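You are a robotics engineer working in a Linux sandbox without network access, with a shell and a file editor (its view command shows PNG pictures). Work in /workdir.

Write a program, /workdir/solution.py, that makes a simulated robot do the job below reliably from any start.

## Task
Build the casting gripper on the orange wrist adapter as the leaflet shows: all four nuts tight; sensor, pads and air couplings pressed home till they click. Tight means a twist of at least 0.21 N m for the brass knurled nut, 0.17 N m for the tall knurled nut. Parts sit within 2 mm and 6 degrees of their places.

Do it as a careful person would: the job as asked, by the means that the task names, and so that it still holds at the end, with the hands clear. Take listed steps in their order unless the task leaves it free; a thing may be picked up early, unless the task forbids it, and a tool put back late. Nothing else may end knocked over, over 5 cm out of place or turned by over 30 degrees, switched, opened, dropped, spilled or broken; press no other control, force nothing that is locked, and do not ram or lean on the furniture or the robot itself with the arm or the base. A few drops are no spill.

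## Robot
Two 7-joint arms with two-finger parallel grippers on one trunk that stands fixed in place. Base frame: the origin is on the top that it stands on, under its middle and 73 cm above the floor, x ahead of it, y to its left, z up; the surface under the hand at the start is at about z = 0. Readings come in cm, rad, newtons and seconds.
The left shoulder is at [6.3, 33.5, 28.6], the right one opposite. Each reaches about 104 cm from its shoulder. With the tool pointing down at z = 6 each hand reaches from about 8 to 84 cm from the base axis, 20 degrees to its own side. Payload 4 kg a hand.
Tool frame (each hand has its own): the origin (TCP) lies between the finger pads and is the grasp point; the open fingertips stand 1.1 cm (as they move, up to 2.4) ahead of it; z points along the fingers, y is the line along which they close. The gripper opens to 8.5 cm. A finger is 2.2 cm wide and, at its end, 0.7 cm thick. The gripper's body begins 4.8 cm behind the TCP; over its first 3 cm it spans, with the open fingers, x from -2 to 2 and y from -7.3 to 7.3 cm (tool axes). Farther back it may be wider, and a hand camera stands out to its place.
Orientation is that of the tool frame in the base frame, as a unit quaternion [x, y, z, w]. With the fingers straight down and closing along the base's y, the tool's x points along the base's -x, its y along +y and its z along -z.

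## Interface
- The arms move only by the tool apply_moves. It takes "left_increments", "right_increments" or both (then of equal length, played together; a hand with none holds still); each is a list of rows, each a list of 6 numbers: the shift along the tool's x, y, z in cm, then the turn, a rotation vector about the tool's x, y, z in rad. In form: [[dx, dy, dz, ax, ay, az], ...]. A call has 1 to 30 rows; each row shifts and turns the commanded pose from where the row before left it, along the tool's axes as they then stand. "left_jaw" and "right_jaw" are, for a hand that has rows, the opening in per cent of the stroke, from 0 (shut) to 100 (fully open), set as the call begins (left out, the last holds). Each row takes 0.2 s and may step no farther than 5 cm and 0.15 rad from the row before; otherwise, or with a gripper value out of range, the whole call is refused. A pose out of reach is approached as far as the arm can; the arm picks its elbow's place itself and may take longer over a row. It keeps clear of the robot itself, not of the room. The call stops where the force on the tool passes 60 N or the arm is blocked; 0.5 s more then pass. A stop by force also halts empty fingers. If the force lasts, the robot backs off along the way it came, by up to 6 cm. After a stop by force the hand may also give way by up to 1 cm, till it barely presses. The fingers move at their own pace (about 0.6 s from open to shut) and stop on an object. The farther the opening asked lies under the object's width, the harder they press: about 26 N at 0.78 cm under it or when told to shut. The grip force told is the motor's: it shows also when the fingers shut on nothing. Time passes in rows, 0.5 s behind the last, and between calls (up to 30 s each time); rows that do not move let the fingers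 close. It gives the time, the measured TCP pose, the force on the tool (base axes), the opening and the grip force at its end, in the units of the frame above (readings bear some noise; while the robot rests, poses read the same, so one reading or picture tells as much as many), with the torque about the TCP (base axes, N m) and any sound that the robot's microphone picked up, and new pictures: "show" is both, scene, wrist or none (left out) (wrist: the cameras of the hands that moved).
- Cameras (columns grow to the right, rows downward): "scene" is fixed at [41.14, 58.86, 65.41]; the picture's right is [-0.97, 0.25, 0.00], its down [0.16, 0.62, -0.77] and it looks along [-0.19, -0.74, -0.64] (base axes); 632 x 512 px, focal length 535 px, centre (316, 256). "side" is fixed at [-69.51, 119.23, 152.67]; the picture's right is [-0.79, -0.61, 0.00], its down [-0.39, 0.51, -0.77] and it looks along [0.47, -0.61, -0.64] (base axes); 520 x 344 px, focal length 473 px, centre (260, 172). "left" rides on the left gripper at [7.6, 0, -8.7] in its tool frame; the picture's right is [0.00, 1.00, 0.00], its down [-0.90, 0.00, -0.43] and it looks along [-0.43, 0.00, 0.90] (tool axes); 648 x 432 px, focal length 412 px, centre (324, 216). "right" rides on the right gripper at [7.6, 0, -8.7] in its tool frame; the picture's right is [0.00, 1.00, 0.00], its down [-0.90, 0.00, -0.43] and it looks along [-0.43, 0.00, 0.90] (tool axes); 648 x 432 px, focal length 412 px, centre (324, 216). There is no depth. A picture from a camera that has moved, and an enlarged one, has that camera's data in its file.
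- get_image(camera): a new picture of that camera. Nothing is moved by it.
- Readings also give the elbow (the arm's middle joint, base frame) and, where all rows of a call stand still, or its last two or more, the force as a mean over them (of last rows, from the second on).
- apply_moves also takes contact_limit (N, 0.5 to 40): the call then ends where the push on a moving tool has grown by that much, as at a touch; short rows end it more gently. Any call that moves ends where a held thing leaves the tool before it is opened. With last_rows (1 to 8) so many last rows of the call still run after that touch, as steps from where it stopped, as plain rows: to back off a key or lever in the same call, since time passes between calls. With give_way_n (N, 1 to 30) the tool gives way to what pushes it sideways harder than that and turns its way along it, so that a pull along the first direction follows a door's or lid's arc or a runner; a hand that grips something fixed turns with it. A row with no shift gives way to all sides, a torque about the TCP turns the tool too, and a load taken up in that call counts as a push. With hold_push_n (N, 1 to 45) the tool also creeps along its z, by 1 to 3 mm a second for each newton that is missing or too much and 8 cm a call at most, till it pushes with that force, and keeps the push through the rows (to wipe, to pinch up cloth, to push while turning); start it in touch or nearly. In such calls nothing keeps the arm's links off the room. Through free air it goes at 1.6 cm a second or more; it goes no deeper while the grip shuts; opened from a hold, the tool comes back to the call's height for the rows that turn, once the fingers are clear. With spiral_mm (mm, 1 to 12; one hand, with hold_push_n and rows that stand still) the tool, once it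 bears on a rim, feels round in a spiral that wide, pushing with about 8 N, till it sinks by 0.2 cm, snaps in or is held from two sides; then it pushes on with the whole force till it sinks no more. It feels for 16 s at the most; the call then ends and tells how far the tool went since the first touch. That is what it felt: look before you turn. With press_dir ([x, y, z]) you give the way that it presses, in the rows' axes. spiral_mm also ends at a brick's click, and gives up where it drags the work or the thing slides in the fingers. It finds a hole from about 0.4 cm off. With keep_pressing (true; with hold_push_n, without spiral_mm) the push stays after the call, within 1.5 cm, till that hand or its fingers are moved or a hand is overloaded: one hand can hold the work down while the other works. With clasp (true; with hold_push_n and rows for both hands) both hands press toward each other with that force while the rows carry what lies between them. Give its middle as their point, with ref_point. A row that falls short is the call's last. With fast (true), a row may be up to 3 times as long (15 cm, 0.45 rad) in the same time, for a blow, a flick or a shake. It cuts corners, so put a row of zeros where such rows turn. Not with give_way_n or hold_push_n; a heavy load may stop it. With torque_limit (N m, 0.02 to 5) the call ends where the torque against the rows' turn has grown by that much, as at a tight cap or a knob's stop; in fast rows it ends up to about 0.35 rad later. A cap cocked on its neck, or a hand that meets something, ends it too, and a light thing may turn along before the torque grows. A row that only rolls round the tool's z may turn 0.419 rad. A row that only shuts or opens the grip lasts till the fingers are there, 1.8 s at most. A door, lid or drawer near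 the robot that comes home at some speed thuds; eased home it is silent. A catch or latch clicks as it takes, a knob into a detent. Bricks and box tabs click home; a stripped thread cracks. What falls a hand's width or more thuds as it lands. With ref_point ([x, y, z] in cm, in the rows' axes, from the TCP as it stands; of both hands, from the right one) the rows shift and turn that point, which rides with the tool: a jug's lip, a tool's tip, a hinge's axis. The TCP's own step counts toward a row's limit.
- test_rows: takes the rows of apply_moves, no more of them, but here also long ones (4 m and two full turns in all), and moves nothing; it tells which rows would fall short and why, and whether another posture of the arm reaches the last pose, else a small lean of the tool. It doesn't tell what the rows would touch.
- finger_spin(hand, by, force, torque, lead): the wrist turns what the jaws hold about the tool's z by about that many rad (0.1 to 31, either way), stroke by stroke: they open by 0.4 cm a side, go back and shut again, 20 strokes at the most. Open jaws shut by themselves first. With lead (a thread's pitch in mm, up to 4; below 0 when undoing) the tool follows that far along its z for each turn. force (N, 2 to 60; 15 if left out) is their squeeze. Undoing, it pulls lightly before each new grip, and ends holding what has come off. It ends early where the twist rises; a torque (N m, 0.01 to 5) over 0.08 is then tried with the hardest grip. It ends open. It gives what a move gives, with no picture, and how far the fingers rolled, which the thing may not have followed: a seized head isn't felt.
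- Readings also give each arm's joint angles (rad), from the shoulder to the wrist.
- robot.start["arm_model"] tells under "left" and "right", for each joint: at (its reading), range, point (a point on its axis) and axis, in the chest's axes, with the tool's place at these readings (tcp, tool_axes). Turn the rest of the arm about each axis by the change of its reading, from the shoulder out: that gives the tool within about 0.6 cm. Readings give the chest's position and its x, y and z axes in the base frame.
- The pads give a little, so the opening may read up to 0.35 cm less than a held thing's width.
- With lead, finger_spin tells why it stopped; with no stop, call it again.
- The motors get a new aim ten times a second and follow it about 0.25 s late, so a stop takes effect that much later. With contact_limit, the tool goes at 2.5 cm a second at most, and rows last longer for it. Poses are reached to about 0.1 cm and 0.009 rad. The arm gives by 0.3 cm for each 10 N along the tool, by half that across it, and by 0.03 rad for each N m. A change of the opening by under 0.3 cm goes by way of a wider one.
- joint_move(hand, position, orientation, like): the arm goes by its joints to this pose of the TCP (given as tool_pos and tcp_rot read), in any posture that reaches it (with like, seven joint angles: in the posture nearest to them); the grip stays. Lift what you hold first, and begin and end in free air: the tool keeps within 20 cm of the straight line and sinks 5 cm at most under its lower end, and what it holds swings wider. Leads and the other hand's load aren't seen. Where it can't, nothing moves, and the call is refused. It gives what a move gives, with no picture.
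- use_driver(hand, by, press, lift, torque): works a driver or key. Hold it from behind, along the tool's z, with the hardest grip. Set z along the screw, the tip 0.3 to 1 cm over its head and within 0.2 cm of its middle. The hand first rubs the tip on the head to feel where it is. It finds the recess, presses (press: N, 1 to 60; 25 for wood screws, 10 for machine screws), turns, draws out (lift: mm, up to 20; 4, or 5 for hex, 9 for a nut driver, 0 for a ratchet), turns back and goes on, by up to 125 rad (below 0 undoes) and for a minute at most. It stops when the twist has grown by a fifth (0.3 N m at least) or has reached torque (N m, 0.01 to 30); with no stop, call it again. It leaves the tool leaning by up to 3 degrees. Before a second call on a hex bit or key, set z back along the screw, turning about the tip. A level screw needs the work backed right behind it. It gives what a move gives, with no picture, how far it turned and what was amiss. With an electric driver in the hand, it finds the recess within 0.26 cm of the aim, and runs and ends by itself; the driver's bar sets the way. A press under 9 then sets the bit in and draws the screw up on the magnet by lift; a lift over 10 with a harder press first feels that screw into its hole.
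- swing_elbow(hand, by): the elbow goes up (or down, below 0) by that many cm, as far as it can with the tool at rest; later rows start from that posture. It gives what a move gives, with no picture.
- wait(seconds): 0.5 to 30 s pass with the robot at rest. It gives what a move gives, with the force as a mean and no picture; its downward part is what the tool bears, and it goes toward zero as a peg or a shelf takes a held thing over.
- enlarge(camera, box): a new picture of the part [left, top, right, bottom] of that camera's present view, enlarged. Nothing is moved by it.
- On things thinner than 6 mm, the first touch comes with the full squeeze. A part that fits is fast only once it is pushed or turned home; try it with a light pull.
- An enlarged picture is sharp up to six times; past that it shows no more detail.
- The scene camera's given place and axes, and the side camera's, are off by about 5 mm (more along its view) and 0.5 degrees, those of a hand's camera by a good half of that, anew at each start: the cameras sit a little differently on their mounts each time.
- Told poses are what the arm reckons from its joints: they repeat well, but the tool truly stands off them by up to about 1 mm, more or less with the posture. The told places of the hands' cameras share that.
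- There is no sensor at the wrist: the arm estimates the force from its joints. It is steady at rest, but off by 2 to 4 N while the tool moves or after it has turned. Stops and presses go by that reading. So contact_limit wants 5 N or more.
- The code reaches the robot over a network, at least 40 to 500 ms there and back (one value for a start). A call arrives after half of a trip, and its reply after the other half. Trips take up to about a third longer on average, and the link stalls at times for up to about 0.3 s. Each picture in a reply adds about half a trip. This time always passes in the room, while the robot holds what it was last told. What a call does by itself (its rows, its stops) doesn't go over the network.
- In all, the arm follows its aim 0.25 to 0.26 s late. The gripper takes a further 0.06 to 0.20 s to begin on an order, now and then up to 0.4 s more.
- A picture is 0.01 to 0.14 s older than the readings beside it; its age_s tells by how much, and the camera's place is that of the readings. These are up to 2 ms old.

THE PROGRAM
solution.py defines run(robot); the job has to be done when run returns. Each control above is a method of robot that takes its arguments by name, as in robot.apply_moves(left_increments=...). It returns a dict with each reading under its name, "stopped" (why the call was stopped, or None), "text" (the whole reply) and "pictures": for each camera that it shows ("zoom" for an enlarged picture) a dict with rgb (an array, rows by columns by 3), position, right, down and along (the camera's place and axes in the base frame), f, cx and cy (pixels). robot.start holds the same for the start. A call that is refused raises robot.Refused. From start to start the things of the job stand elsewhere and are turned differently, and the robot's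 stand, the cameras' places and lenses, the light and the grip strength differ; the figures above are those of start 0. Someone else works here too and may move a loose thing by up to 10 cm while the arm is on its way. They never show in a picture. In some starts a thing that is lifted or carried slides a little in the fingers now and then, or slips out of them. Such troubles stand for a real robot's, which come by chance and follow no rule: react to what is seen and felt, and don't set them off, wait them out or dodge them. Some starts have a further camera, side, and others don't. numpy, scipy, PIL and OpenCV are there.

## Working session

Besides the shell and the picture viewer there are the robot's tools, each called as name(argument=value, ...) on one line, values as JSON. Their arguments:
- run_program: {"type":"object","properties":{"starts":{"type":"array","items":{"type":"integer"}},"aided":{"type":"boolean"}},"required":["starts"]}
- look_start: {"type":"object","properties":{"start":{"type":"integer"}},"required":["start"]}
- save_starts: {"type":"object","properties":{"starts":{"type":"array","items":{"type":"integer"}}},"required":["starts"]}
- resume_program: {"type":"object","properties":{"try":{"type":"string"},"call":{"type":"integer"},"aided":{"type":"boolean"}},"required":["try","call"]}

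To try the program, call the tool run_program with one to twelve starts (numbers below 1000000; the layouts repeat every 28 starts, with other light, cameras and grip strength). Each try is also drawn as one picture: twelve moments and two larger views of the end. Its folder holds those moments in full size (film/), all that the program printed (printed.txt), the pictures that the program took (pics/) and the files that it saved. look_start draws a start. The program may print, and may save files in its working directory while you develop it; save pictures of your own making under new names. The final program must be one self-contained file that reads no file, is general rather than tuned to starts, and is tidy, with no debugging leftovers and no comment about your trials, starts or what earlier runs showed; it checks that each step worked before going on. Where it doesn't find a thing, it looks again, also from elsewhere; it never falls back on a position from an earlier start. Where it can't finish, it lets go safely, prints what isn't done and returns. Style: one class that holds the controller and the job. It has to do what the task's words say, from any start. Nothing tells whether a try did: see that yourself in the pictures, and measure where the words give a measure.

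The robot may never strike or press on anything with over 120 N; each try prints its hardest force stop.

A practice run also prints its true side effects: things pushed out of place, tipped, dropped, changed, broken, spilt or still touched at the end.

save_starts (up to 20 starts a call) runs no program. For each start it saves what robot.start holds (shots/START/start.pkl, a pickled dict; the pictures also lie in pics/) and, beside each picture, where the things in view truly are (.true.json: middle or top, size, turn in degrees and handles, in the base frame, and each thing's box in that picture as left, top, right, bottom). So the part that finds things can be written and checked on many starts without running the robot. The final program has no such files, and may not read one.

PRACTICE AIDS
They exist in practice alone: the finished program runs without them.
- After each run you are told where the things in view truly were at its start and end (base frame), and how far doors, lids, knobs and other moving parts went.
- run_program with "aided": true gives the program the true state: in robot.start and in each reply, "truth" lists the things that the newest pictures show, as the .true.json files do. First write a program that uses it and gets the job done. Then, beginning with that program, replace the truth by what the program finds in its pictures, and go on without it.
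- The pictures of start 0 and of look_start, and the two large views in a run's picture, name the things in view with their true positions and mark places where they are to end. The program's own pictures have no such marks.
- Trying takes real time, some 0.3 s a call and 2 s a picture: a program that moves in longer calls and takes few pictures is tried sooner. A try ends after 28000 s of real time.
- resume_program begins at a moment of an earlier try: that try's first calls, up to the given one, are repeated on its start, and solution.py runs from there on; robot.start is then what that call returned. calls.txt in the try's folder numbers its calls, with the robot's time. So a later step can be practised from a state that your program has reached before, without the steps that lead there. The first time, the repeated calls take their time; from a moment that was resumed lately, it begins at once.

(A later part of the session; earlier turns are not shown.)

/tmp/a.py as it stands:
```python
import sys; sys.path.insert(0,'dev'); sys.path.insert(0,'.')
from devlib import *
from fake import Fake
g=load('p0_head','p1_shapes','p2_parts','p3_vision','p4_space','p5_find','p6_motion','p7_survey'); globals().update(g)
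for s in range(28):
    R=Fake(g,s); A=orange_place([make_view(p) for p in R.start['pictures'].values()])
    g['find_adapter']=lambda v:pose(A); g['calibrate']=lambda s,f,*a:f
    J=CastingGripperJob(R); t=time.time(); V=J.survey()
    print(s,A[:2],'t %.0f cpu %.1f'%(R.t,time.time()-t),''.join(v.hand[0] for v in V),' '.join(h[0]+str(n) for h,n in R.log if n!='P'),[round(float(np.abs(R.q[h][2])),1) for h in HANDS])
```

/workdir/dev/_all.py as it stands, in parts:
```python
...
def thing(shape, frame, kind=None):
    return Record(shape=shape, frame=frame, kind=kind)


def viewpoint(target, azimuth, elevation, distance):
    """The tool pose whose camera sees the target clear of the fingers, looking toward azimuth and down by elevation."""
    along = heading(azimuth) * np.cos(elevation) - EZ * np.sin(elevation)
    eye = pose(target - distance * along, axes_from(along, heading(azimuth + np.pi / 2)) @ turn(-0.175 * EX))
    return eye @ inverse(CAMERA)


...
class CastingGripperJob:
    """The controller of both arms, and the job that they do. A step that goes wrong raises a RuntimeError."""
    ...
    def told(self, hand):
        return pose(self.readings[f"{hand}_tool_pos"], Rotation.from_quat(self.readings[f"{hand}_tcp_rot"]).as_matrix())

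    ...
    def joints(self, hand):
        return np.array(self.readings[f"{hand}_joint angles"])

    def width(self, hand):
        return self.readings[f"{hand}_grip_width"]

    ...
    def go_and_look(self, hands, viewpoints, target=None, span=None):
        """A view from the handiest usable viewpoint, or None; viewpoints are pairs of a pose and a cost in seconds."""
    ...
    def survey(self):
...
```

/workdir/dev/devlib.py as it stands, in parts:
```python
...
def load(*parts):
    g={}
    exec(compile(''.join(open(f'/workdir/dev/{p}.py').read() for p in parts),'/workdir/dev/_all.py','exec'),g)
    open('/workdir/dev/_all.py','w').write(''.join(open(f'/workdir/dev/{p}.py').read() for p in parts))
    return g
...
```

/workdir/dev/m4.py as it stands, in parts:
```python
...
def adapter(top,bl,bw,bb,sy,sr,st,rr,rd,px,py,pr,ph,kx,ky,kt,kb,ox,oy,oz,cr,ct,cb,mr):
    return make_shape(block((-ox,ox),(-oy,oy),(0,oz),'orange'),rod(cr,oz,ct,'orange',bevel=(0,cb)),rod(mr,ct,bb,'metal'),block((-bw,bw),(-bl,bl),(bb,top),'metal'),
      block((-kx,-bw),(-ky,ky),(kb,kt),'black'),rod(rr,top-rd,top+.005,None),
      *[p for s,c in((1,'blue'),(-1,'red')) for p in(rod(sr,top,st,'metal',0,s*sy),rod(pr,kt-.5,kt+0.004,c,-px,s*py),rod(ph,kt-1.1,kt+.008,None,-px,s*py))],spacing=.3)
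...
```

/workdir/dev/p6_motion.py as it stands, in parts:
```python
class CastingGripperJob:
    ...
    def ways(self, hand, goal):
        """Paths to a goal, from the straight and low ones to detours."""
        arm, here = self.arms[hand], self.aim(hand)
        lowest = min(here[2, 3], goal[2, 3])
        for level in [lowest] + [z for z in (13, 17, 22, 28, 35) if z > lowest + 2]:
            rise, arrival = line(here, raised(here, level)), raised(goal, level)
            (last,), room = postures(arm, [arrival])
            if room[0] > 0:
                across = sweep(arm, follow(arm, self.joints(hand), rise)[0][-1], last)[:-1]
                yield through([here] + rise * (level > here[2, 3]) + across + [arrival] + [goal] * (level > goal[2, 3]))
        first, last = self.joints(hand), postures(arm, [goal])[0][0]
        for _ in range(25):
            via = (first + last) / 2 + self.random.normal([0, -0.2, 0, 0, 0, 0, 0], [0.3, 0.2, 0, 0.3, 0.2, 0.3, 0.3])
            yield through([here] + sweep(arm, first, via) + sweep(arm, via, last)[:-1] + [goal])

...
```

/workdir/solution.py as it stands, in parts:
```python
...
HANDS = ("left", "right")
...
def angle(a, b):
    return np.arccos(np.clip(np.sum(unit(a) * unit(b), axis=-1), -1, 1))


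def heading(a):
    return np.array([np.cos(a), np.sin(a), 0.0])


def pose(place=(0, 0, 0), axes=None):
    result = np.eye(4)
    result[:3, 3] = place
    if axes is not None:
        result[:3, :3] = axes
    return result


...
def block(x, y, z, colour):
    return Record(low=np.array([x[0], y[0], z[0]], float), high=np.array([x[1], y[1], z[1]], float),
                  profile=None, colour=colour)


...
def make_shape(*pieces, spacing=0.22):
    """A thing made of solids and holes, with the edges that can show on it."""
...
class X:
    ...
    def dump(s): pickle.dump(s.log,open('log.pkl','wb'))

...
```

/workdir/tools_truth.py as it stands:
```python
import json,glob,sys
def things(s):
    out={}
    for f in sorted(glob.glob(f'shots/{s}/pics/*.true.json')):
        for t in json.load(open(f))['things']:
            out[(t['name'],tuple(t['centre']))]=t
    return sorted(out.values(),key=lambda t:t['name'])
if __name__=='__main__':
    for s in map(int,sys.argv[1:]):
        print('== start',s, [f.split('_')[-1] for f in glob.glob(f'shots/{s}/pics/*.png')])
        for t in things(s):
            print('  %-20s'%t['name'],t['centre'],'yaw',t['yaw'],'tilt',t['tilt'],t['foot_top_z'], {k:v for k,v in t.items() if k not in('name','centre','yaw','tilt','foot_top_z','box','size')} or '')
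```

View /workdir/start0/pics/000_scene.png

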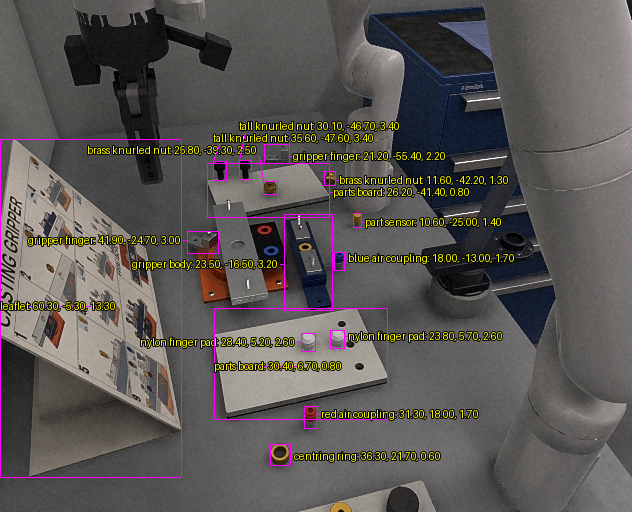

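```bash
cd /workdir; sed -i 's/rise \* (level > here\[2, 3\])/rise * int(level > here[2, 3])/; s/\[goal\] \* (level > goal\[2, 3\])/[goal] * int(level > goal[2, 3])/' dev/p6_motion.py; python3 /tmp/a.py; cat dev/e1.py | head -60
```

```text
0 [ 35. -17.] t 49 cpu 0.5 llllllrrrrrrrr l1 lJ r2 rJ l5 r5 l21 l11 l11 l9 l4 r11 r11 r11 r6 r4 r4 r4 r4 [0.4, 0.1]
1 [ 35. -27.] t 52 cpu 0.5 lllllrrrrrrrrr l1 lJ r2 rJ r5 l5 l14 l11 l11 l12 r9 r11 r11 l14 r8 r4 r4 r4 r4 r4 [0.4, 0.2]
2 [ 35. -48.] t 47 cpu 0.5 rrrrrrrrrrrl l2 lJ r2 rJ r22 r8 r11 r11 l16 r26 r4 r4 r4 r4 r4 r3 l20 [0.1, 0.4]
3 [ 36. -18.] t 50 cpu 0.5 llllllrrrrrrrr l1 lJ r1 rJ l3 l21 l11 l11 l9 l4 r12 r11 r11 r6 r14 r7 r7 r11 [0.4, 2.0]
4 [30.  7.] t 46 cpu 0.4 rrrrrrrlllllll l2 lJ r1 rJ r2 r5 r11 r11 r9 r4 r4 l30 l11 l11 l7 l4 l4 l4 [0.6, 0.7]
5 [ 35. -59.] t 42 cpu 0.5 rrrrrrrrrrrl l1 lJ r1 rJ r4 r5 r11 r11 l8 r11 r4 r4 r4 r4 r3 r4 l20 [0.1, 0.0]
6 [ 35. -38.] t 52 cpu 0.6 rrrrrrrrrrrll l1 lJ r1 rJ r20 r10 r11 r11 l19 r24 r4 r4 r4 r4 r4 r3 l24 l9 [0.4, 0.5]
7 [ 35. -38.] t 46 cpu 0.5 rrrrrrrrrrrll l1 lJ r1 rJ r4 r6 r11 r11 l20 r11 r4 r4 r4 r4 r4 r3 l24 l9 [0.4, 0.2]
8 [ 36. -18.] t 47 cpu 0.4 llllllrrrrrrrr l2 lJ r1 rJ l3 l21 l11 l11 l9 l4 r9 r11 r11 r6 r10 r4 r4 r4 [0.3, 0.1]
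9 [30. 17.] t 51 cpu 0.9 rrrrrrllllllll l2 lJ r1 rJ r3 r5 r11 r11 r10 r29 l30 l1 l11 l11 l6 l4 l4 l4 l4 [0.8, 0.5]
10 [31. -3.] t 46 cpu 0.5 rrrrrrrrllllll l2 lJ r1 rJ r4 l7 r5 r11 r11 r8 r4 r4 r4 l12 l11 l11 l8 l4 l4 [0.5, 0.7]
11 [31.  7.] t 46 cpu 0.5 rrrrrrrlllllll l2 lJ r2 rJ r2 l7 r5 r11 r11 r9 r4 r4 l11 l11 l11 l10 l4 l4 l4 [0.3, 0.7]
12 [ 36. -28.] t 50 cpu 0.6 lllllrrrrrrrrr l1 lJ r1 rJ l6 l15 l11 l11 l12 r8 r11 r11 l14 r8 r8 r4 r4 r4 r4 [0.2, 0.1]
13 [ 36. -28.] t 50 cpu 0.5 lllllrrrrrrrrr l1 lJ r1 rJ l6 l15 l11 l11 l12 r9 r11 r11 l14 r8 r11 r4 r4 r4 r4 [0.1, 0.2]
14 [ 36. -18.] t 48 cpu 0.4 llllllrrrrrrrr l1 lJ r1 rJ l4 l21 l11 l11 l9 l4 r8 r11 r11 r6 r8 r4 r4 r4 [0.4, 0.1]
15 [ 36. -53.] t 45 cpu 0.5 rrrrrrrrrrrl l1 lJ r1 rJ r3 r5 r11 r11 l14 r11 r4 r4 r4 r4 r3 r23 l19 [0.1, 0.6]
16 [ 31. -48.] t 43 cpu 0.5 rrrrrrrrrrrl l1 lJ r1 rJ r15 r10 r11 r11 l17 r11 r4 r4 r4 r4 r4 r3 l20 [0.1, 0.4]
17 [ 36. -27.] t 53 cpu 0.5 lllllrrrrrrrrr l2 lJ r2 rJ l6 l15 l11 l11 l12 r8 r11 r11 l14 r8 r19 r4 r4 r4 r4 [0.4, 0.5]
18 [ 32. -48.] t 47 cpu 0.5 rrrrrrrrrrrl l1 lJ r1 rJ r22 r8 r11 r11 l17 r26 r4 r4 r4 r4 r4 r3 l20 [0.1, 0.7]
19 [ 35. -47.] t 55 cpu 0.6 rrrrrrrrrrrl l1 lJ r1 rJ r7 r9 r11 r11 l17 r11 r8 r7 r7 r17 r1 rJ r8 r3 l19 [0.0, 0.1]
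20 [ 35. -58.] t 42 cpu 0.5 rrrrrrrrrrrl l2 lJ r1 rJ r4 r5 r11 r11 l14 r11 r4 r4 r4 r4 r3 r4 l19 [0.0, 0.0]
21 [ 36. -18.] t 47 cpu 0.5 rrrrrrrrrlllll l1 lJ r1 rJ r3 l6 r5 r11 r11 r6 r4 r4 r4 r4 l14 l11 l11 l9 l4 [0.1, 1.2]
22 [ 36. -48.] t 48 cpu 0.5 rrrrrrrrrrrl l1 lJ r2 rJ r22 r8 r11 r11 l16 r26 r4 r4 r4 r4 r4 r3 l20 [0.1, 0.4]
23 [ 35. -53.] t 59 cpu 0.7 rrrrrrrrrrrl l1 lJ r1 rJ r17 r10 r11 r11 l16 r11 r17 r8 r11 r1 rJ r7 r3 r23 l19 [0.1, 0.7]
24 [30. -3.] t 47 cpu 0.4 rrrrrrrrllllll l2 lJ r2 rJ r4 r5 r11 r11 r8 r4 r4 r4 l17 l11 l11 l8 l4 l4 [0.6, 0.6]
25 [30.  7.] t 51 cpu 0.5 rrrrrrrlllllll l1 lJ r1 rJ l17 r3 r5 r11 r11 r9 r4 r4 l22 l11 l11 l7 l4 l4 l4 [0.7, 0.7]
26 [31.  7.] t 46 cpu 0.5 rrrrrrrlllllll l1 lJ r2 rJ r4 l7 r5 r11 r11 r9 r4 r4 l11 l11 l11 l10 l4 l4 l4 [0.3, 0.7]
27 [ 48. -32.] t 55 cpu 0.7 rrrrrrrrrrllll l1 lJ r2 rJ r26 r6 r11 r11 l18 r8 r4 r4 r4 r4 r4 l19 l9 r5 l9 r3 l12 [1.1, 0.4]

def port_guesses(view):
    hsv=cv2.cvtColor(view.rgb,cv2.COLOR_RGB2HSV).astype(int); H,S,V=hsv.transpose(2,0,1)
    out=[]
    for m in(((H<5)|(H>170))&(S>120)&(V>60),(H>100)&(H<125)&(S>80)&(V>50)):
        n,lab,st,c=cv2.connectedComponentsWithStats(m.astype(np.uint8)); out.append([on_level(view,c[i],BAR) for i in range(1,n) if st[i,4]>40])
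    for r in out[0]:
        for b in out[1]:
            if abs(np.linalg.norm(b-r)-6.4)<0.6:
                R=axes_from(EZ,np.cross(b-r,EZ)); yield pose((r+b)/2+R[:,0]*5.63-[0,0,BAR],R)
NAMES={'ring':'centring ring','body':'gripper body','brass nut':'brass knurled nut','sensor':'part sensor','finger':'gripper finger','tall nut':'tall knurled nut','pad':'nylon finger pad','blue coupling':'blue air coupling','red coupling':'red air coupling'}
def truth_pose(kind,t):
    F=pose([t['centre'][0],t['centre'][1],t['foot_top_z'][0]],turn([0,0,np.radians(t['yaw']-90*(kind=='body'))]))
    return F@pose([-2.9*(kind=='finger'),0,0])
def run(robot):
    import os
    np.set_printoptions(precision=2,suppress=True,linewidth=150); print(os.getcwd())
    x=X(robot); rad=np.radians; rng=np.random.default_rng(int(abs(robot.start['right_tool_pos'][1])*100))
    E={h:Record(mount=np.eye(4),offset=np.zeros(3)) for h in HANDS}
    def scr(h):
        w=x.last[h+'_grip_width']/2
        return [(make_shape(*[block((-1.2,1.2),sorted((s*(w-.05),s*(w+2))),(-5,fingertip(2*w)+.1),'k') for s in(1,-1)],spacing=3),shifted(x.tool(h),E[h].offset))]
    def look(h,name,t=None,z=1): return make_view(x.snap(h,name,t,z),h,E[h],scr(h))
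    def say(tag,r,h):
        extra={k:v for k,v in r.items() if k not in x.keys}
        print('   ',tag,'t%.1f'%r['t'],'F',np.array(r[h+'_ft_force']),'T',np.array(r[h+'_torque']),'w',r[h+'_grip_width'],r['stopped'],extra)
    try:
        x.keys=set(robot.start)|{'truth','text','pictures','stopped'}
        x.home('left',pose([35,40,30],down(-1.8)))
        x.home('right',pose([38,-45,28],down(1.2)))
        A=np.array([34.,np.mean([t['centre'][1] for t in x.T['parts board']]),4]); V=[]
        park={'left':pose([35,40,30],down(-1.2)),'right':pose([35,-65,30],down(-1.2))}
        for h in('right','left'):
            for az,el,d in((1.57,65,26),(3.14,55,26),(-1.57,55,27),(-1.57,88,30)):
                if x.go(h,x.view(A,az,rad(el),d)): V.append(look(h,'cal'))
            x.go(h,park[h])
        F=max((fit(ADAPTER,f,V[:4],[.6,.4,.3],(1,1,1e-3,1e-4,1e-4,.2)) for v in V[:4] for f in port_guesses(v)),key=lambda f:agreement(ADAPTER,f,V[:4],.2)[0])
        F=calibrate(ADAPTER,F,V,E,[.6,.5,.4,.3,.3,.2,.2,.15,.1,.1,.07,.07,.05,.05]); print('adapter',F[:3,3],turn_vector(F[:3,:3])*1000,[(E[h].mount[:3,3],E[h].offset) for h in HANDS])
        flip=turn([0,0,np.pi]); Z=BAR+JAW
        steps=[('ring',0,'left',pose([0,0,BAR-.6]),.66,.6),('body',0,'right',pose([0,0,BAR]),1.4,2.1),
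          ('brass nut',0,'right',pose([0,-STUD,BAR+FLANGE]),.85,1.5),('brass nut',1,'right',pose([0,STUD,BAR+FLANGE]),.85,1.5),('sensor',0,'left',pose([0,0,BAR+2.4]),1.5,1.0),
          ('finger',0,'right',pose([0,1.71,Z],turn([0,0,np.pi/2])),1.6,2.2),('finger',1,'right',pose([0,-1.71,Z],turn([0,0,-np.pi/2])),1.6,2.2),
          ('tall nut',0,'right',pose([0,6.41,Z+.8]),2.75,1.4),('tall nut',1,'right',pose([0,-6.41,Z+.8]),2.75,1.4),
          ('pad',0,'left',pose([0,2.61,Z+3.5]),.5,.9),('pad',1,'left',pose([0,-2.61,Z+3.5]),.5,.9),
          ('blue coupling',0,'left',pose([*PORT,BAR-1]),1.9,1.0),('red coupling',0,'left',pose([*PORT*[1,-1],BAR-1]),1.9,1.0)]
        last=None
        for kind,i,h,seat,tip,depth in steps:
            t=sorted(x.T[NAMES[kind]],key=lambda t:t['centre'][0])[i]; P=truth_pose(kind,t); S=SHAPES[kind]; seat=F@seat
            if last and last!=h: x.go(last,park[last],up=10)
            last=h
            width=4.4 if kind=='body' else 2.4 if kind=='finger' else 2*S.high[0]
            go=lambda T,**k:x.go(h,shifted(T,-E[h].offset),**k)
            def best(frame,yaws,at):
                T=[frame@pose(at,down(y)) for y in yaws]; q,room=postures(x.arm[h],T); k=np.argmax(np.minimum(room,.3)-.05*np.abs(q[:,6])); return T[k],inverse(frame)@T[k]
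            at=[.9*(kind=='finger'),0,tip+fingertip(width)]
            yaws={'body':[np.pi/2,-np.pi/2],'finger':[0,np.pi]}.get(kind,np.arange(12)*np.pi/6)
            if kind=='finger':
                yaws=[max(yaws,key=lambda y:-np.abs(postures(x.arm[h],[P@pose(at,down(y)),seat@pose(at,down(y))])[0][:,6]).max())]
            T,G=best(P,yaws,at)
            print(kind,i,h,'t%.1f'%x.last['t'])
```

```bash
cd /workdir; cat > dev/c1.py <<'EOF'


def run(robot):
    import pickle, traceback
    J = CastingGripperJob(robot)
    LOG, tag, plain, known = [], ['survey'], J.look, []
    def look(hand, target=None, span=None):
        v = plain(hand, target, span)
        LOG.append(dict(rgb=v.rgb, told=v.told, f=v.f, centre=v.centre, hand=hand, tcp=J.told(hand), width=J.width(hand),
                        truth=J.readings.get('truth'), tag=tag[0], t=J.readings['t'], joints=J.joints(hand)))
        for t in J.readings.get('truth') or []:
            if not any(k['name'] == t['name'] and np.linalg.norm(np.subtract(k['centre'], t['centre'])) < 0.5 for k in known):
                known.append(t)
        return v
    J.look = look
    try:
        J.survey()
        J.room.append(thing(make_shape(block((0, 70), (-110, 70), (0, 7), 'x'), spacing=9), pose()))
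        parts = [t for t in known if t['name'] not in ('leaflet', 'parts board')]
        side = 1 if LOG[-1]['hand'] == 'left' else -1
        for t in sorted(parts, key=lambda t: -side * t['centre'][1]):
            c = np.array(t['centre']); tag[0] = t
            span = 15 if 'body' in t['name'] else 5 if t['name'] == 'gripper finger' else 3.8
            dist = 36 if 'body' in t['name'] else 22
            last = None
            for k in range(1 + (t['tilt'] > 5)):
                az = [a for a in np.arange(12) * np.pi / 6 if last is None or angle(heading(a), last) > 1.1]
                v = J.go_and_look(HANDS, [(viewpoint(c, a, e, dist + d), 6 * abs(e - 1.05) + d / 2) for a in az for e in (1.05, 1.3, 1.55) for d in (0, 6, 14)], c, span)
                if v is None:
                    print('no view', t['name'], c); break
                last = (c - v.camera[:3, 3]) * [1, 1, 0]
    except Exception:
        print(traceback.format_exc()[-600:])
    pickle.dump(dict(log=LOG, adapter=J.adapter and J.adapter.frame, errors={h: vars(J.errors[h]) for h in HANDS}, start=robot.start), open('log.pkl', 'wb'))
    print(len(LOG), J.readings['t'])
EOF
cat > dev/build.sh <<'EOF'
#!/bin/sh
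# usage: build.sh part...   (concatenates dev parts into solution.py)
cd /workdir/dev; for p in "$@"; do cat $p.py; done > ../solution.py; python3 -m py_compile ../solution.py
EOF
chmod +x dev/build.sh; dev/build.sh p0_head p1_shapes p2_parts p3_vision p4_space p5_find p6_motion p7_survey c1; python3 tools_truth.py 0 | head -20; python3 -c "
import json; print(json.load(open('shots/0/pics/000_scene.true.json')).__repr__()[:700])"
```

```text
== start 0 ['scene.png', 'left.png', 'right.png', 'side.png']
  blue air coupling    [18.0, -13.0, 1.7] yaw -71.0 tilt 0 [0.0, 3.4] 
  brass knurled nut    [25.8, -39.3, 2.5] yaw -38.0 tilt 0 [1.5, 3.5] 
  brass knurled nut    [11.6, -42.2, 1.3] yaw -86.0 tilt 90 [-0.5, 3.1] 
  centring ring        [36.3, 21.7, 0.6] yaw -144.0 tilt 0 [0.0, 1.3] 
  gripper body         [23.5, -16.5, 3.2] yaw -92.0 tilt 0 [0.0, 6.4] 
  gripper finger       [21.2, -55.4, 2.2] yaw -14.0 tilt 0 [0.0, 4.4] 
  gripper finger       [41.9, -24.7, 3.0] yaw -44.0 tilt 0 [0.8, 5.2] 
  leaflet              [60.3, -5.3, 13.3] yaw -85.0 tilt 0 [0.0, 26.5] 
  nylon finger pad     [28.4, 5.2, 2.6] yaw 135.0 tilt 0 [1.5, 3.6] 
  nylon finger pad     [23.8, 5.7, 2.6] yaw 160.0 tilt 0 [1.5, 3.6] 
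  part sensor          [10.6, -25.0, 1.4] yaw 65.0 tilt 0 [0.0, 2.8] 
  parts board          [26.2, -41.4, 0.8] yaw -84.0 tilt 0 [0.0, 1.5] 
  parts board          [30.4, 6.7, 0.8] yaw -90.0 tilt 0 [0.0, 1.5] 
  red air coupling     [31.3, 18.0, 1.7] yaw -124.0 tilt 0 [0.0, 3.4] 
  tall knurled nut     [35.6, -47.6, 3.4] yaw -14.0 tilt 0 [1.5, 5.3] 
  tall knurled nut     [30.1, -46.7, 3.4] yaw -158.0 tilt 0 [1.5, 5.3] 
{'time_s': 0.0, 'things': [{'name': 'centring ring', 'centre': [36.3, 21.7, 0.6], 'size': [2.5, 2.5, 1.2], 'yaw': -144.0, 'tilt': 0, 'foot_top_z': [0.0, 1.3], 'box': [270, 444, 290, 465]}, {'name': 'gripper body', 'centre': [23.5, -16.5, 3.2], 'size': [26.0, 4.4, 6.4], 'yaw': -92.0, 'tilt': 0, 'foot_top_z': [0.0, 6.4], 'box': [284, 214, 332, 310]}, {'name': 'gripper finger', 'centre': [21.2, -55.4, 2.2], 'size': [5.8, 2.4, 4.4], 'yaw': -14.0, 'tilt': 0, 'foot_top_z': [0.0, 4.4], 'box': [264, 144, 289, 163]}, {'name': 'gripper finger', 'centre': [41.9, -24.7, 3.0], 'size': [5.8, 2.4, 4.4], 'yaw': -44.0, 'tilt': 0, 'foot_top_z': [0.8, 5.2], 'box': [187, 231, 218, 253]}, {'name': 'part sensor',
```

run_program(starts=[56,85,114,143], aided=true)

```text
start 56: the program ran to its end; ended at 104 s after 72 calls; force stops 0; side effects: none; picture: runs/009_start56/film.png
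truly, at the start (base frame, cm): centring ring middle [36.3, 21.7, 0.6], turned -144.0 degrees; gripper body middle [23.5, -16.5, 3.2], turned -92.0 degrees; gripper finger middle [21.2, -55.4, 2.2], turned -14.0 degrees; gripper finger middle [41.9, -24.7, 3.0], turned -44.0 degrees; part sensor middle [10.6, -25.0, 1.4], turned 65.0 degrees; blue air coupling middle [18.0, -13.0, 1.7], turned -71.0 degrees; red air coupling middle [31.3, 18.0, 1.7], turned -124.0 degrees; brass knurled nut middle [25.8, -39.3, 2.5], turned -38.0 degrees; tall knurled nut middle [35.6, -47.6, 3.4], turned -14.0 degrees; tall knurled nut middle [30.1, -46.7, 3.4], turned -158.0 degrees; nylon finger pad middle [28.4, 5.2, 2.6], turned 135.0 degrees; nylon finger pad middle [23.8, 5.7, 2.6], turned 160.0 degrees; leaflet middle [60.3, -5.3, 13.3], turned -85.0 degrees; parts board middle [30.4, 6.7, 0.8], turned -90.0 degrees; knurled pump nut middle [37.3, 32.5, 2.8], turned 90.0 degrees; pump rotor middle [43.8, 34.0, 3.7], turned 90.0 degrees
truly, at the end (base frame, cm): centring ring middle [36.3, 21.7, 0.6], turned -144.0 degrees; gripper body middle [23.5, -16.5, 3.2], turned -92.0 degrees; gripper finger middle [21.2, -55.4, 2.2], turned -14.0 degrees; gripper finger middle [41.9, -24.7, 3.0], turned -44.0 degrees; part sensor middle [10.6, -25.0, 1.4], turned 65.0 degrees; blue air coupling middle [18.0, -13.0, 1.7], turned -71.0 degrees; red air coupling middle [31.3, 18.0, 1.7], turned -124.0 degrees; brass knurled nut middle [25.8, -39.3, 2.5], turned -38.0 degrees; brass knurled nut middle [11.6, -42.2, 1.3], turned -86.0 degrees; tall knurled nut middle [35.6, -47.6, 3.4], turned -14.0 degrees; tall knurled nut middle [30.1, -46.7, 3.4], turned -158.0 degrees; nylon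 finger pad middle [28.4, 5.2, 2.6], turned 135.0 degrees; nylon finger pad middle [23.8, 5.7, 2.6], turned 160.0 degrees; parts board middle [26.2, -41.4, 0.8], turned -84.0 degrees; knurled pump nut middle [37.3, 32.5, 2.8], turned 90.0 degrees; knurled pump nut middle [31.3, 32.5, 2.8], turned 90.0 degrees
33 104.0

start 85: the program ran to its end; ended at 111 s after 78 calls; force stops 0; side effects: none; picture: runs/009_start85/film.png
truly, at the start (base frame, cm): centring ring middle [23.2, 2.0, 2.1], turned -171.0 degrees; gripper body middle [22.8, -28.0, 3.2], turned -90.0 degrees; gripper finger middle [50.3, -57.0, 2.2], turned 89.0 degrees; gripper finger middle [19.9, -58.4, 3.2], turned -18.0 degrees; part sensor middle [14.7, -18.5, 1.4], turned -78.0 degrees; blue air coupling middle [47.5, -20.0, 1.7], turned 77.0 degrees; red air coupling middle [34.5, 6.0, 2.1], turned 151.0 degrees; brass knurled nut middle [35.2, -63.3, 1.0], turned -168.0 degrees; brass knurled nut middle [26.5, -65.9, 1.0], turned -3.0 degrees; tall knurled nut middle [27.7, -39.5, 1.0], turned -35.0 degrees; tall knurled nut middle [37.1, -43.8, 1.9], turned 15.0 degrees; nylon finger pad middle [15.4, -5.6, 1.1], turned -167.0 degrees; nylon finger pad middle [50.9, -4.0, 1.1], turned -95.0 degrees; parts board middle [33.8, -53.5, 0.8], turned -90.0 degrees; parts board middle [32.4, -1.9, 0.8], turned -106.0 degrees; leaflet middle [62.0, -22.2, 13.3], turned -93.0 degrees
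truly, at the end (base frame, cm): centring ring middle [23.2, 2.0, 2.1], turned -171.0 degrees; gripper body middle [22.8, -28.0, 3.2], turned -90.0 degrees; gripper finger middle [50.3, -57.0, 2.2], turned 89.0 degrees; gripper finger middle [19.9, -58.4, 3.2], turned -18.0 degrees; part sensor middle [14.7, -18.5, 1.4], turned -78.0 degrees; blue air coupling middle [47.5, -20.0, 1.7], turned 77.0 degrees; red air coupling middle [34.5, 6.0, 2.1], turned 151.0 degrees; brass knurled nut middle [35.2, -63.3, 1.0], turned -168.0 degrees; brass knurled nut middle [26.5, -65.9, 1.0], turned -3.0 degrees; tall knurled nut middle [27.7, -39.5, 1.0], turned -35.0 degrees; tall knurled nut middle [37.1, -43.8, 1.9], turned 15.0 degrees; nylon finger pad middle [15.4, -5.6, 1.1], turned -167.0 degrees; nylon finger pad middle [50.9, -4.0, 1.1], turned -95.0 degrees; valve piston middle [23.8, 33.5, 3.6], turned 90.0 degrees; valve spring middle [23.8, 28.5, 2.9], turned 90.0 degrees; knurled valve cap middle [23.8, 23.0, 2.8], turned 90.0 degrees
36 111.3

start 114: the program ran to its end; ended at 102 s after 71 calls; force stops 0; side effects: none; picture: runs/009_start114/film.png
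truly, at the start (base frame, cm): centring ring middle [43.5, -26.9, 2.1], turned 123.0 degrees; gripper body middle [11.5, -43.8, 3.2], turned 178.0 degrees; gripper finger middle [38.4, -80.4, 3.1], turned -15.0 degrees; gripper finger middle [26.8, -57.4, 2.5], turned -40.0 degrees; part sensor middle [18.8, -28.3, 1.4], turned -129.0 degrees; blue air coupling middle [44.4, -32.9, 1.7], turned -52.0 degrees; red air coupling middle [18.0, -60.8, 1.7], turned 20.0 degrees; brass knurled nut middle [19.0, -53.8, 1.0], turned 91.0 degrees; brass knurled nut middle [42.4, -61.1, 1.0], turned 82.0 degrees; tall knurled nut middle [12.9, -55.2, 1.9], turned -117.0 degrees; tall knurled nut middle [28.5, -72.9, 3.4], turned -147.0 degrees; nylon finger pad middle [26.0, -25.1, 2.6], turned 56.0 degrees; nylon finger pad middle [35.7, -32.2, 1.1], turned -9.0 degrees; pump rotor middle [43.8, 4.0, 3.7], turned 90.0 degrees; knurled pump nut middle [37.3, 2.5, 2.8], turned 90.0 degrees; knurled pump nut middle [31.3, 2.5, 2.8], turned 90.0 degrees
truly, at the end (base frame, cm): centring ring middle [43.5, -26.9, 2.1], turned 123.0 degrees; gripper body middle [11.5, -43.8, 3.2], turned 178.0 degrees; gripper finger middle [38.4, -80.4, 3.1], turned -15.0 degrees; gripper finger middle [26.8, -57.4, 2.5], turned -40.0 degrees; part sensor middle [18.8, -28.3, 1.4], turned -129.0 degrees; blue air coupling middle [44.4, -32.9, 1.7], turned -52.0 degrees; red air coupling middle [18.0, -60.8, 1.7], turned 20.0 degrees; brass knurled nut middle [19.0, -53.8, 1.0], turned 91.0 degrees; brass knurled nut middle [42.4, -61.1, 1.0], turned 82.0 degrees; tall knurled nut middle [12.9, -55.2, 1.9], turned -117.0 degrees; tall knurled nut middle [28.5, -72.9, 3.4], turned -147.0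 degrees; nylon finger pad middle [26.0, -25.1, 2.6], turned 56.0 degrees; nylon finger pad middle [35.7, -32.2, 1.1], turned -9.0 degrees; parts board middle [34.3, -19.5, 0.8], turned -94.0 degrees; parts board middle [24.3, -75.2, 0.8], turned -71.0 degrees; leaflet middle [58.0, -53.9, 13.3], turned -93.0 degrees
33 101.2

start 143: the program ran to its end; ended at 90 s after 67 calls; force stops 0; side effects: none; picture: runs/009_start143/film.png
truly, at the start (base frame, cm): centring ring middle [29.4, -2.9, 0.6], turned -70.0 degrees; gripper body middle [18.8, -21.1, 3.2], turned 88.0 degrees; gripper finger middle [26.5, -21.5, 2.7], turned -61.0 degrees; gripper finger middle [25.7, -40.8, 3.7], turned 58.0 degrees; part sensor middle [23.3, -1.7, 1.4], turned 152.0 degrees; blue air coupling middle [54.5, 1.8, 1.7], turned -137.0 degrees; red air coupling middle [11.2, -12.9, 1.7], turned -133.0 degrees; brass knurled nut middle [36.7, -55.3, 1.0], turned -19.0 degrees; brass knurled nut middle [44.0, -31.2, 1.0], turned -52.0 degrees; tall knurled nut middle [40.2, -23.0, 2.7], turned 119.0 degrees; tall knurled nut middle [14.6, -42.8, 1.9], turned 78.0 degrees; nylon finger pad middle [29.7, -8.3, 1.1], turned -57.0 degrees; nylon finger pad middle [31.8, 17.0, 2.6], turned 136.0 degrees; parts board middle [33.8, -43.5, 0.8], turned -90.0 degrees; leaflet middle [58.6, -26.7, 13.3], turned -89.0 degrees; parts board middle [32.2, 11.6, 0.8], turned -100.0 degrees
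truly, at the end (base frame, cm): centring ring middle [29.4, -2.9, 0.6], turned -70.0 degrees; gripper body middle [18.8, -21.1, 3.2], turned 88.0 degrees; gripper finger middle [26.5, -21.5, 2.7], turned -61.0 degrees; gripper finger middle [25.7, -40.8, 3.7], turned 58.0 degrees; part sensor middle [23.3, -1.7, 1.4], turned 152.0 degrees; blue air coupling middle [54.5, 1.8, 1.7], turned -137.0 degrees; red air coupling middle [11.2, -12.9, 1.7], turned -133.0 degrees; brass knurled nut middle [36.7, -55.3, 1.0], turned -19.0 degrees; brass knurled nut middle [44.0, -31.2, 1.0], turned -52.0 degrees; tall knurled nut middle [40.2, -23.0, 2.7], turned 119.0 degrees; tall knurled nut middle [14.6, -42.8, 1.9], turned 78.0 degrees; nylon finger pad middle [29.7, -8.3, 1.1], turned -57.0 degrees; nylon finger pad middle [31.8, 17.0, 2.6], turned 136.0 degrees; knurled valve cap middle [23.8, 33.0, 2.8], turned 90.0 degrees; knurled pump nut middle [31.3, 32.5, 2.8], turned 90.0 degrees; valve spring middle [23.8, 38.5, 2.9], turned 90.0 degrees
31 90.2
```

```bash
cd /workdir; cat dev/sheet.py; cat > /tmp/b.py <<'EOF'
import sys; sys.path.insert(0,'dev')
from devlib import *
from PIL import Image
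d=pickle.load(open(f'runs/{sys.argv[1]}/log.pkl','rb'))
print(d['adapter'][:3,3], np.arctan2(d['adapter'][1,0],d['adapter'][0,0]))
S=[e['rgb'] for e in d['log'] if e['tag']=='survey']; C=[e['rgb'] for e in d['log'] if e['tag']!='survey']
def grid(ims,n,s):
    ims=[cv2.resize(i,(int(648*s),int(432*s)),interpolation=cv2.INTER_AREA) for i in ims]
    ims+= [ims[0]*0]*(-len(ims)%n)
    return np.vstack([np.hstack(ims[i:i+n]) for i in range(0,len(ims),n)])
Image.fromarray(grid(S,4,.7)).save('/tmp/s.png'); Image.fromarray(grid(C,5,.5)).save('/tmp/c.png')
EOF
python3 /tmp/b.py 009_start85
```

```text
import pickle,sys,numpy as np,cv2
def sheet(ims,cols,out,scale=1.0,labels=None):
    h,w=int(432*scale),int(648*scale)
    rows=(len(ims)+cols-1)//cols
    W=np.zeros((rows*h,cols*w,3),np.uint8)
    for i,im in enumerate(ims):
        t=cv2.resize(np.ascontiguousarray(im),(w,h),interpolation=cv2.INTER_AREA)
        if labels: cv2.putText(t,str(labels[i]),(4,14),0,0.45,(255,255,0),1)
        W[(i//cols)*h:(i//cols+1)*h,(i%cols)*w:(i%cols+1)*w]=t
    cv2.imwrite(out,W[...,::-1])
[ 35.763 -27.951   0.   ] -4.16238410584694e-05
```

View /tmp/s.png

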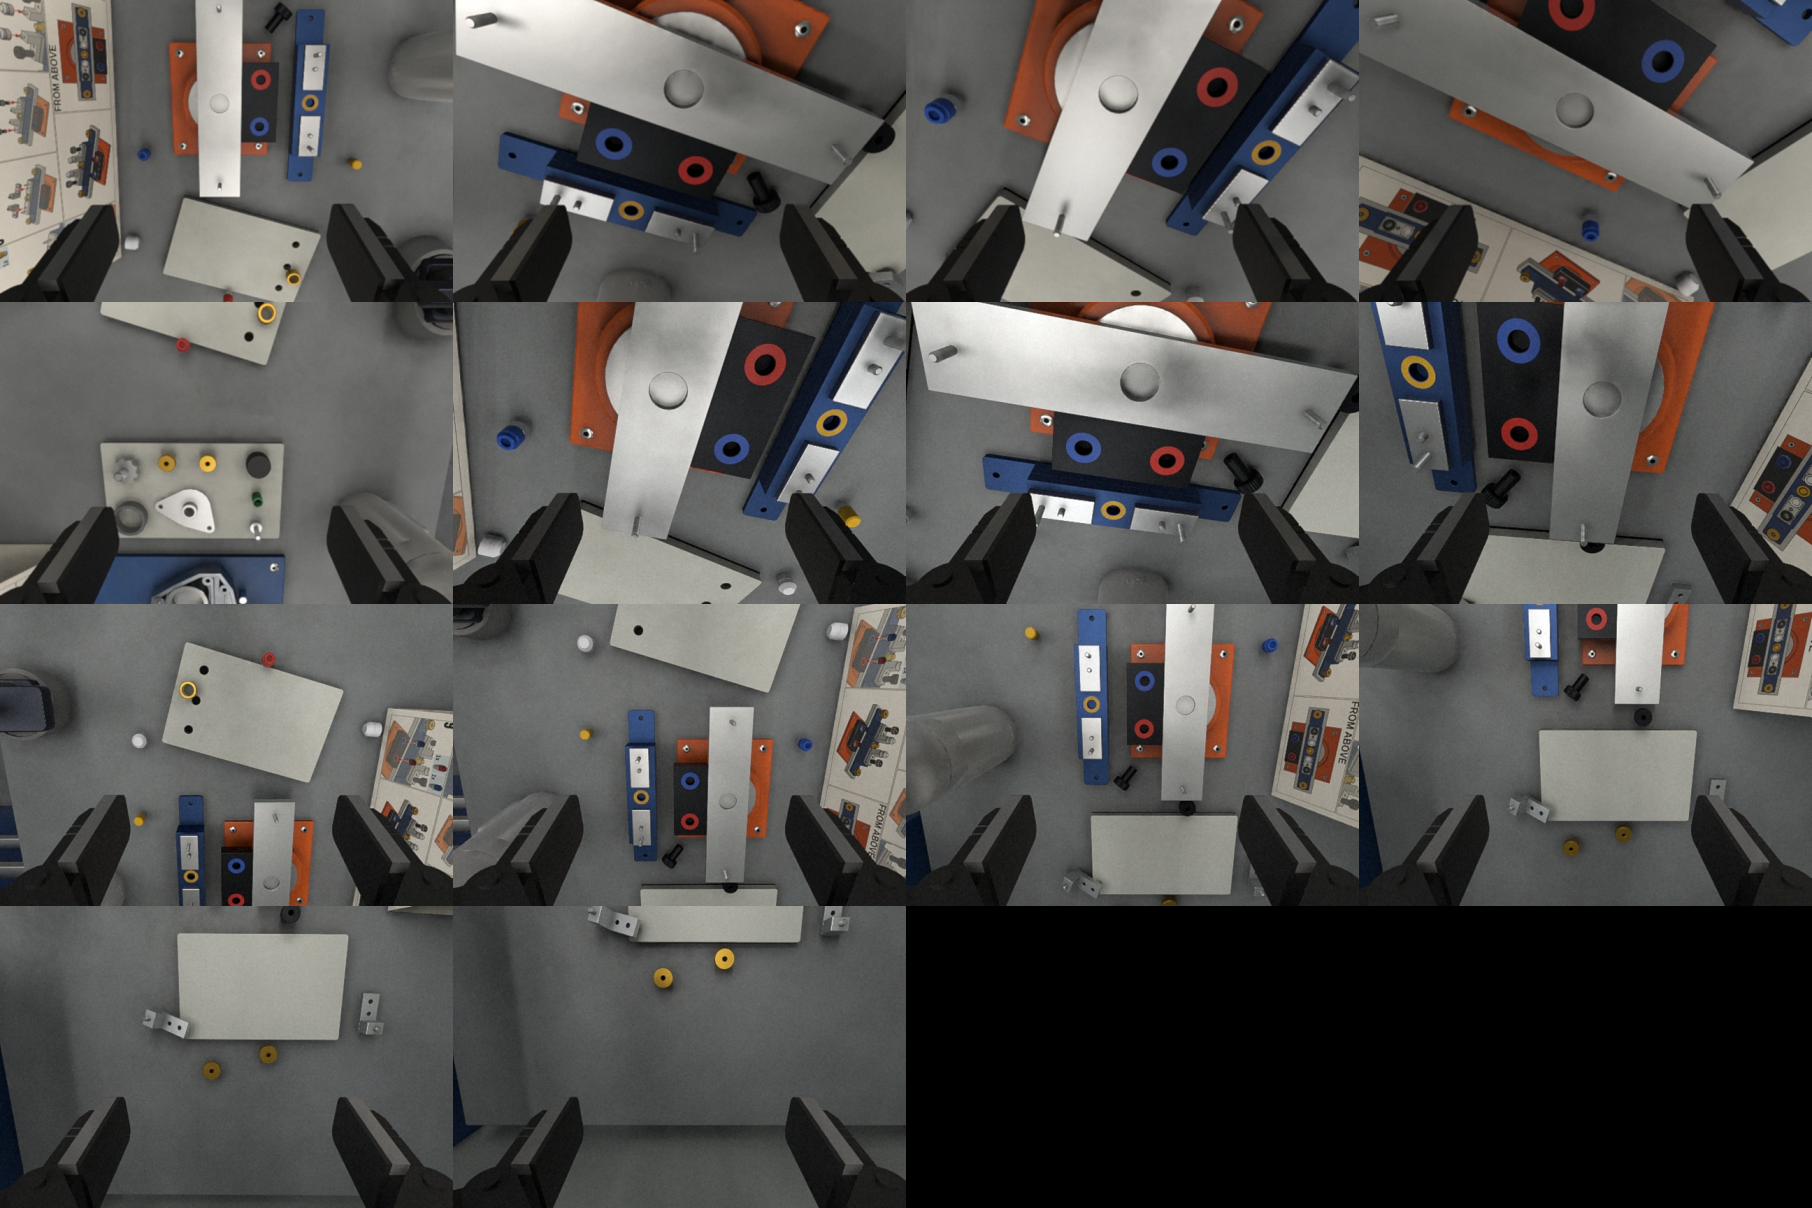

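View /tmp/c.png

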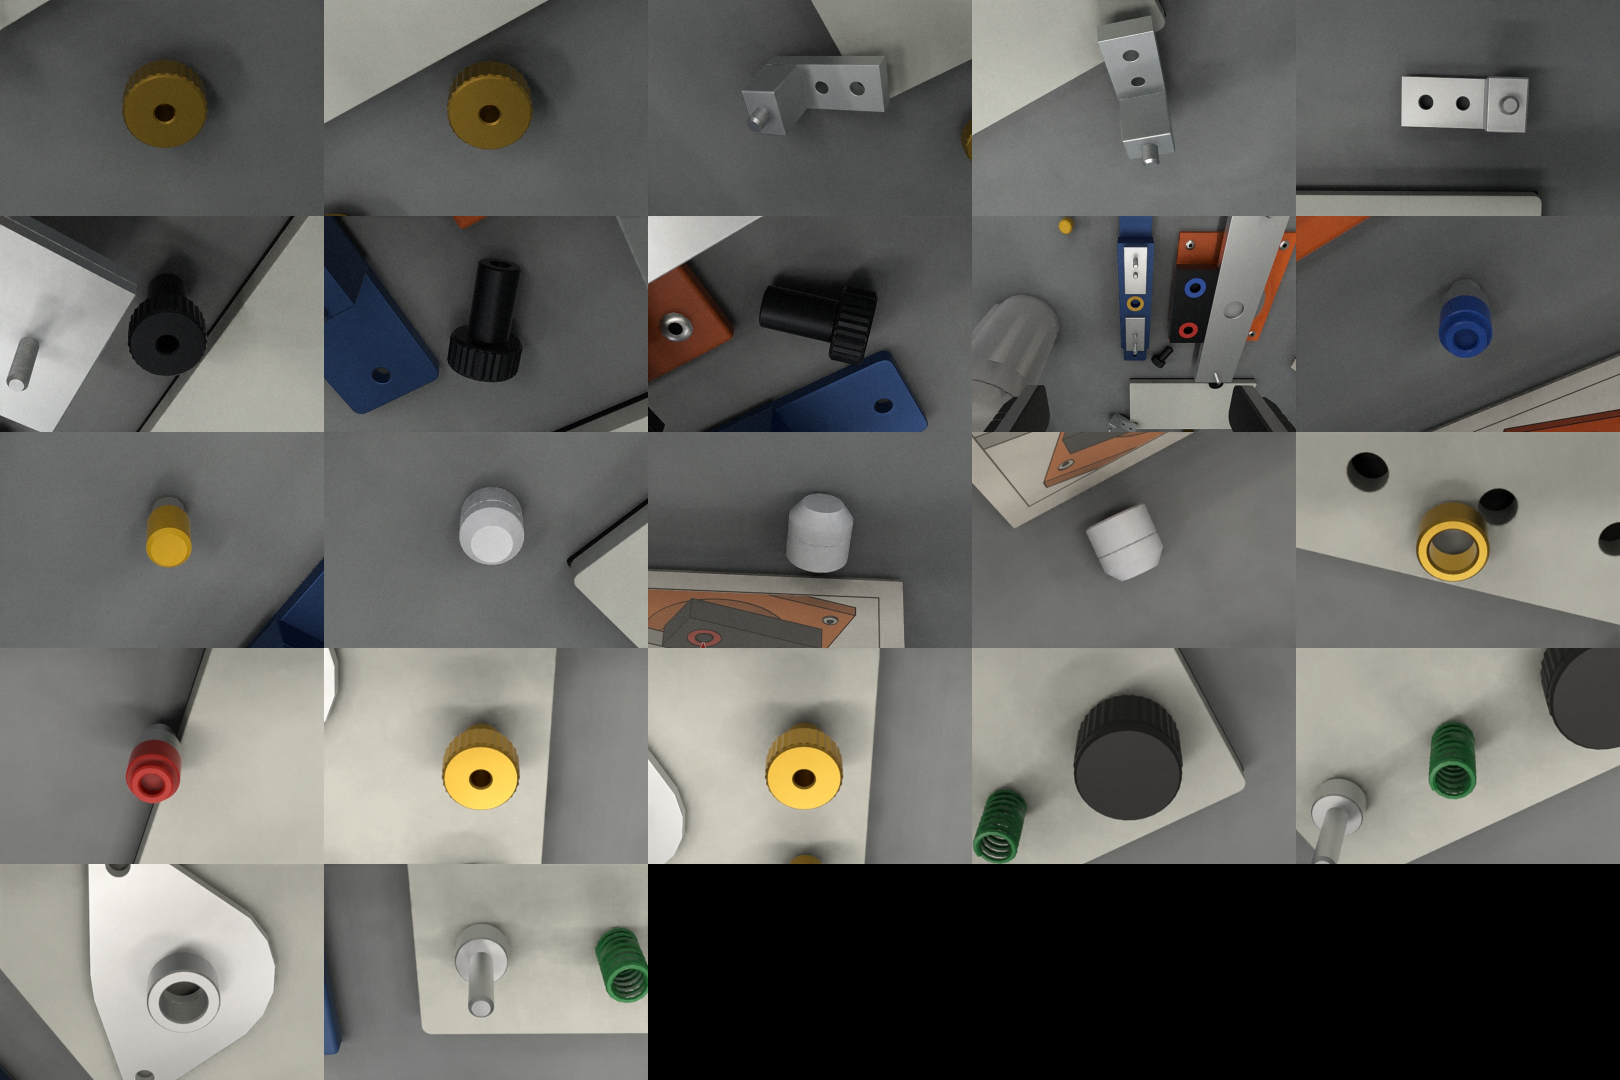

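```bash
cd /workdir; sed -i "s/if t\['name'\] not in ('leaflet', 'parts board')\]/if any(w in t['name'] for w in ('centring', 'gripper', 'sensor', 'coupling', 'knurled nut', 'pad'))]/" dev/c1.py; dev/build.sh p0_head p1_shapes p2_parts p3_vision p4_space p5_find p6_motion p7_survey c1; grep -n "centring" solution.py
```

```text
933:        parts = [t for t in known if any(w in t['name'] for w in ('centring', 'gripper', 'sensor', 'coupling', 'knurled nut', 'pad'))]
```

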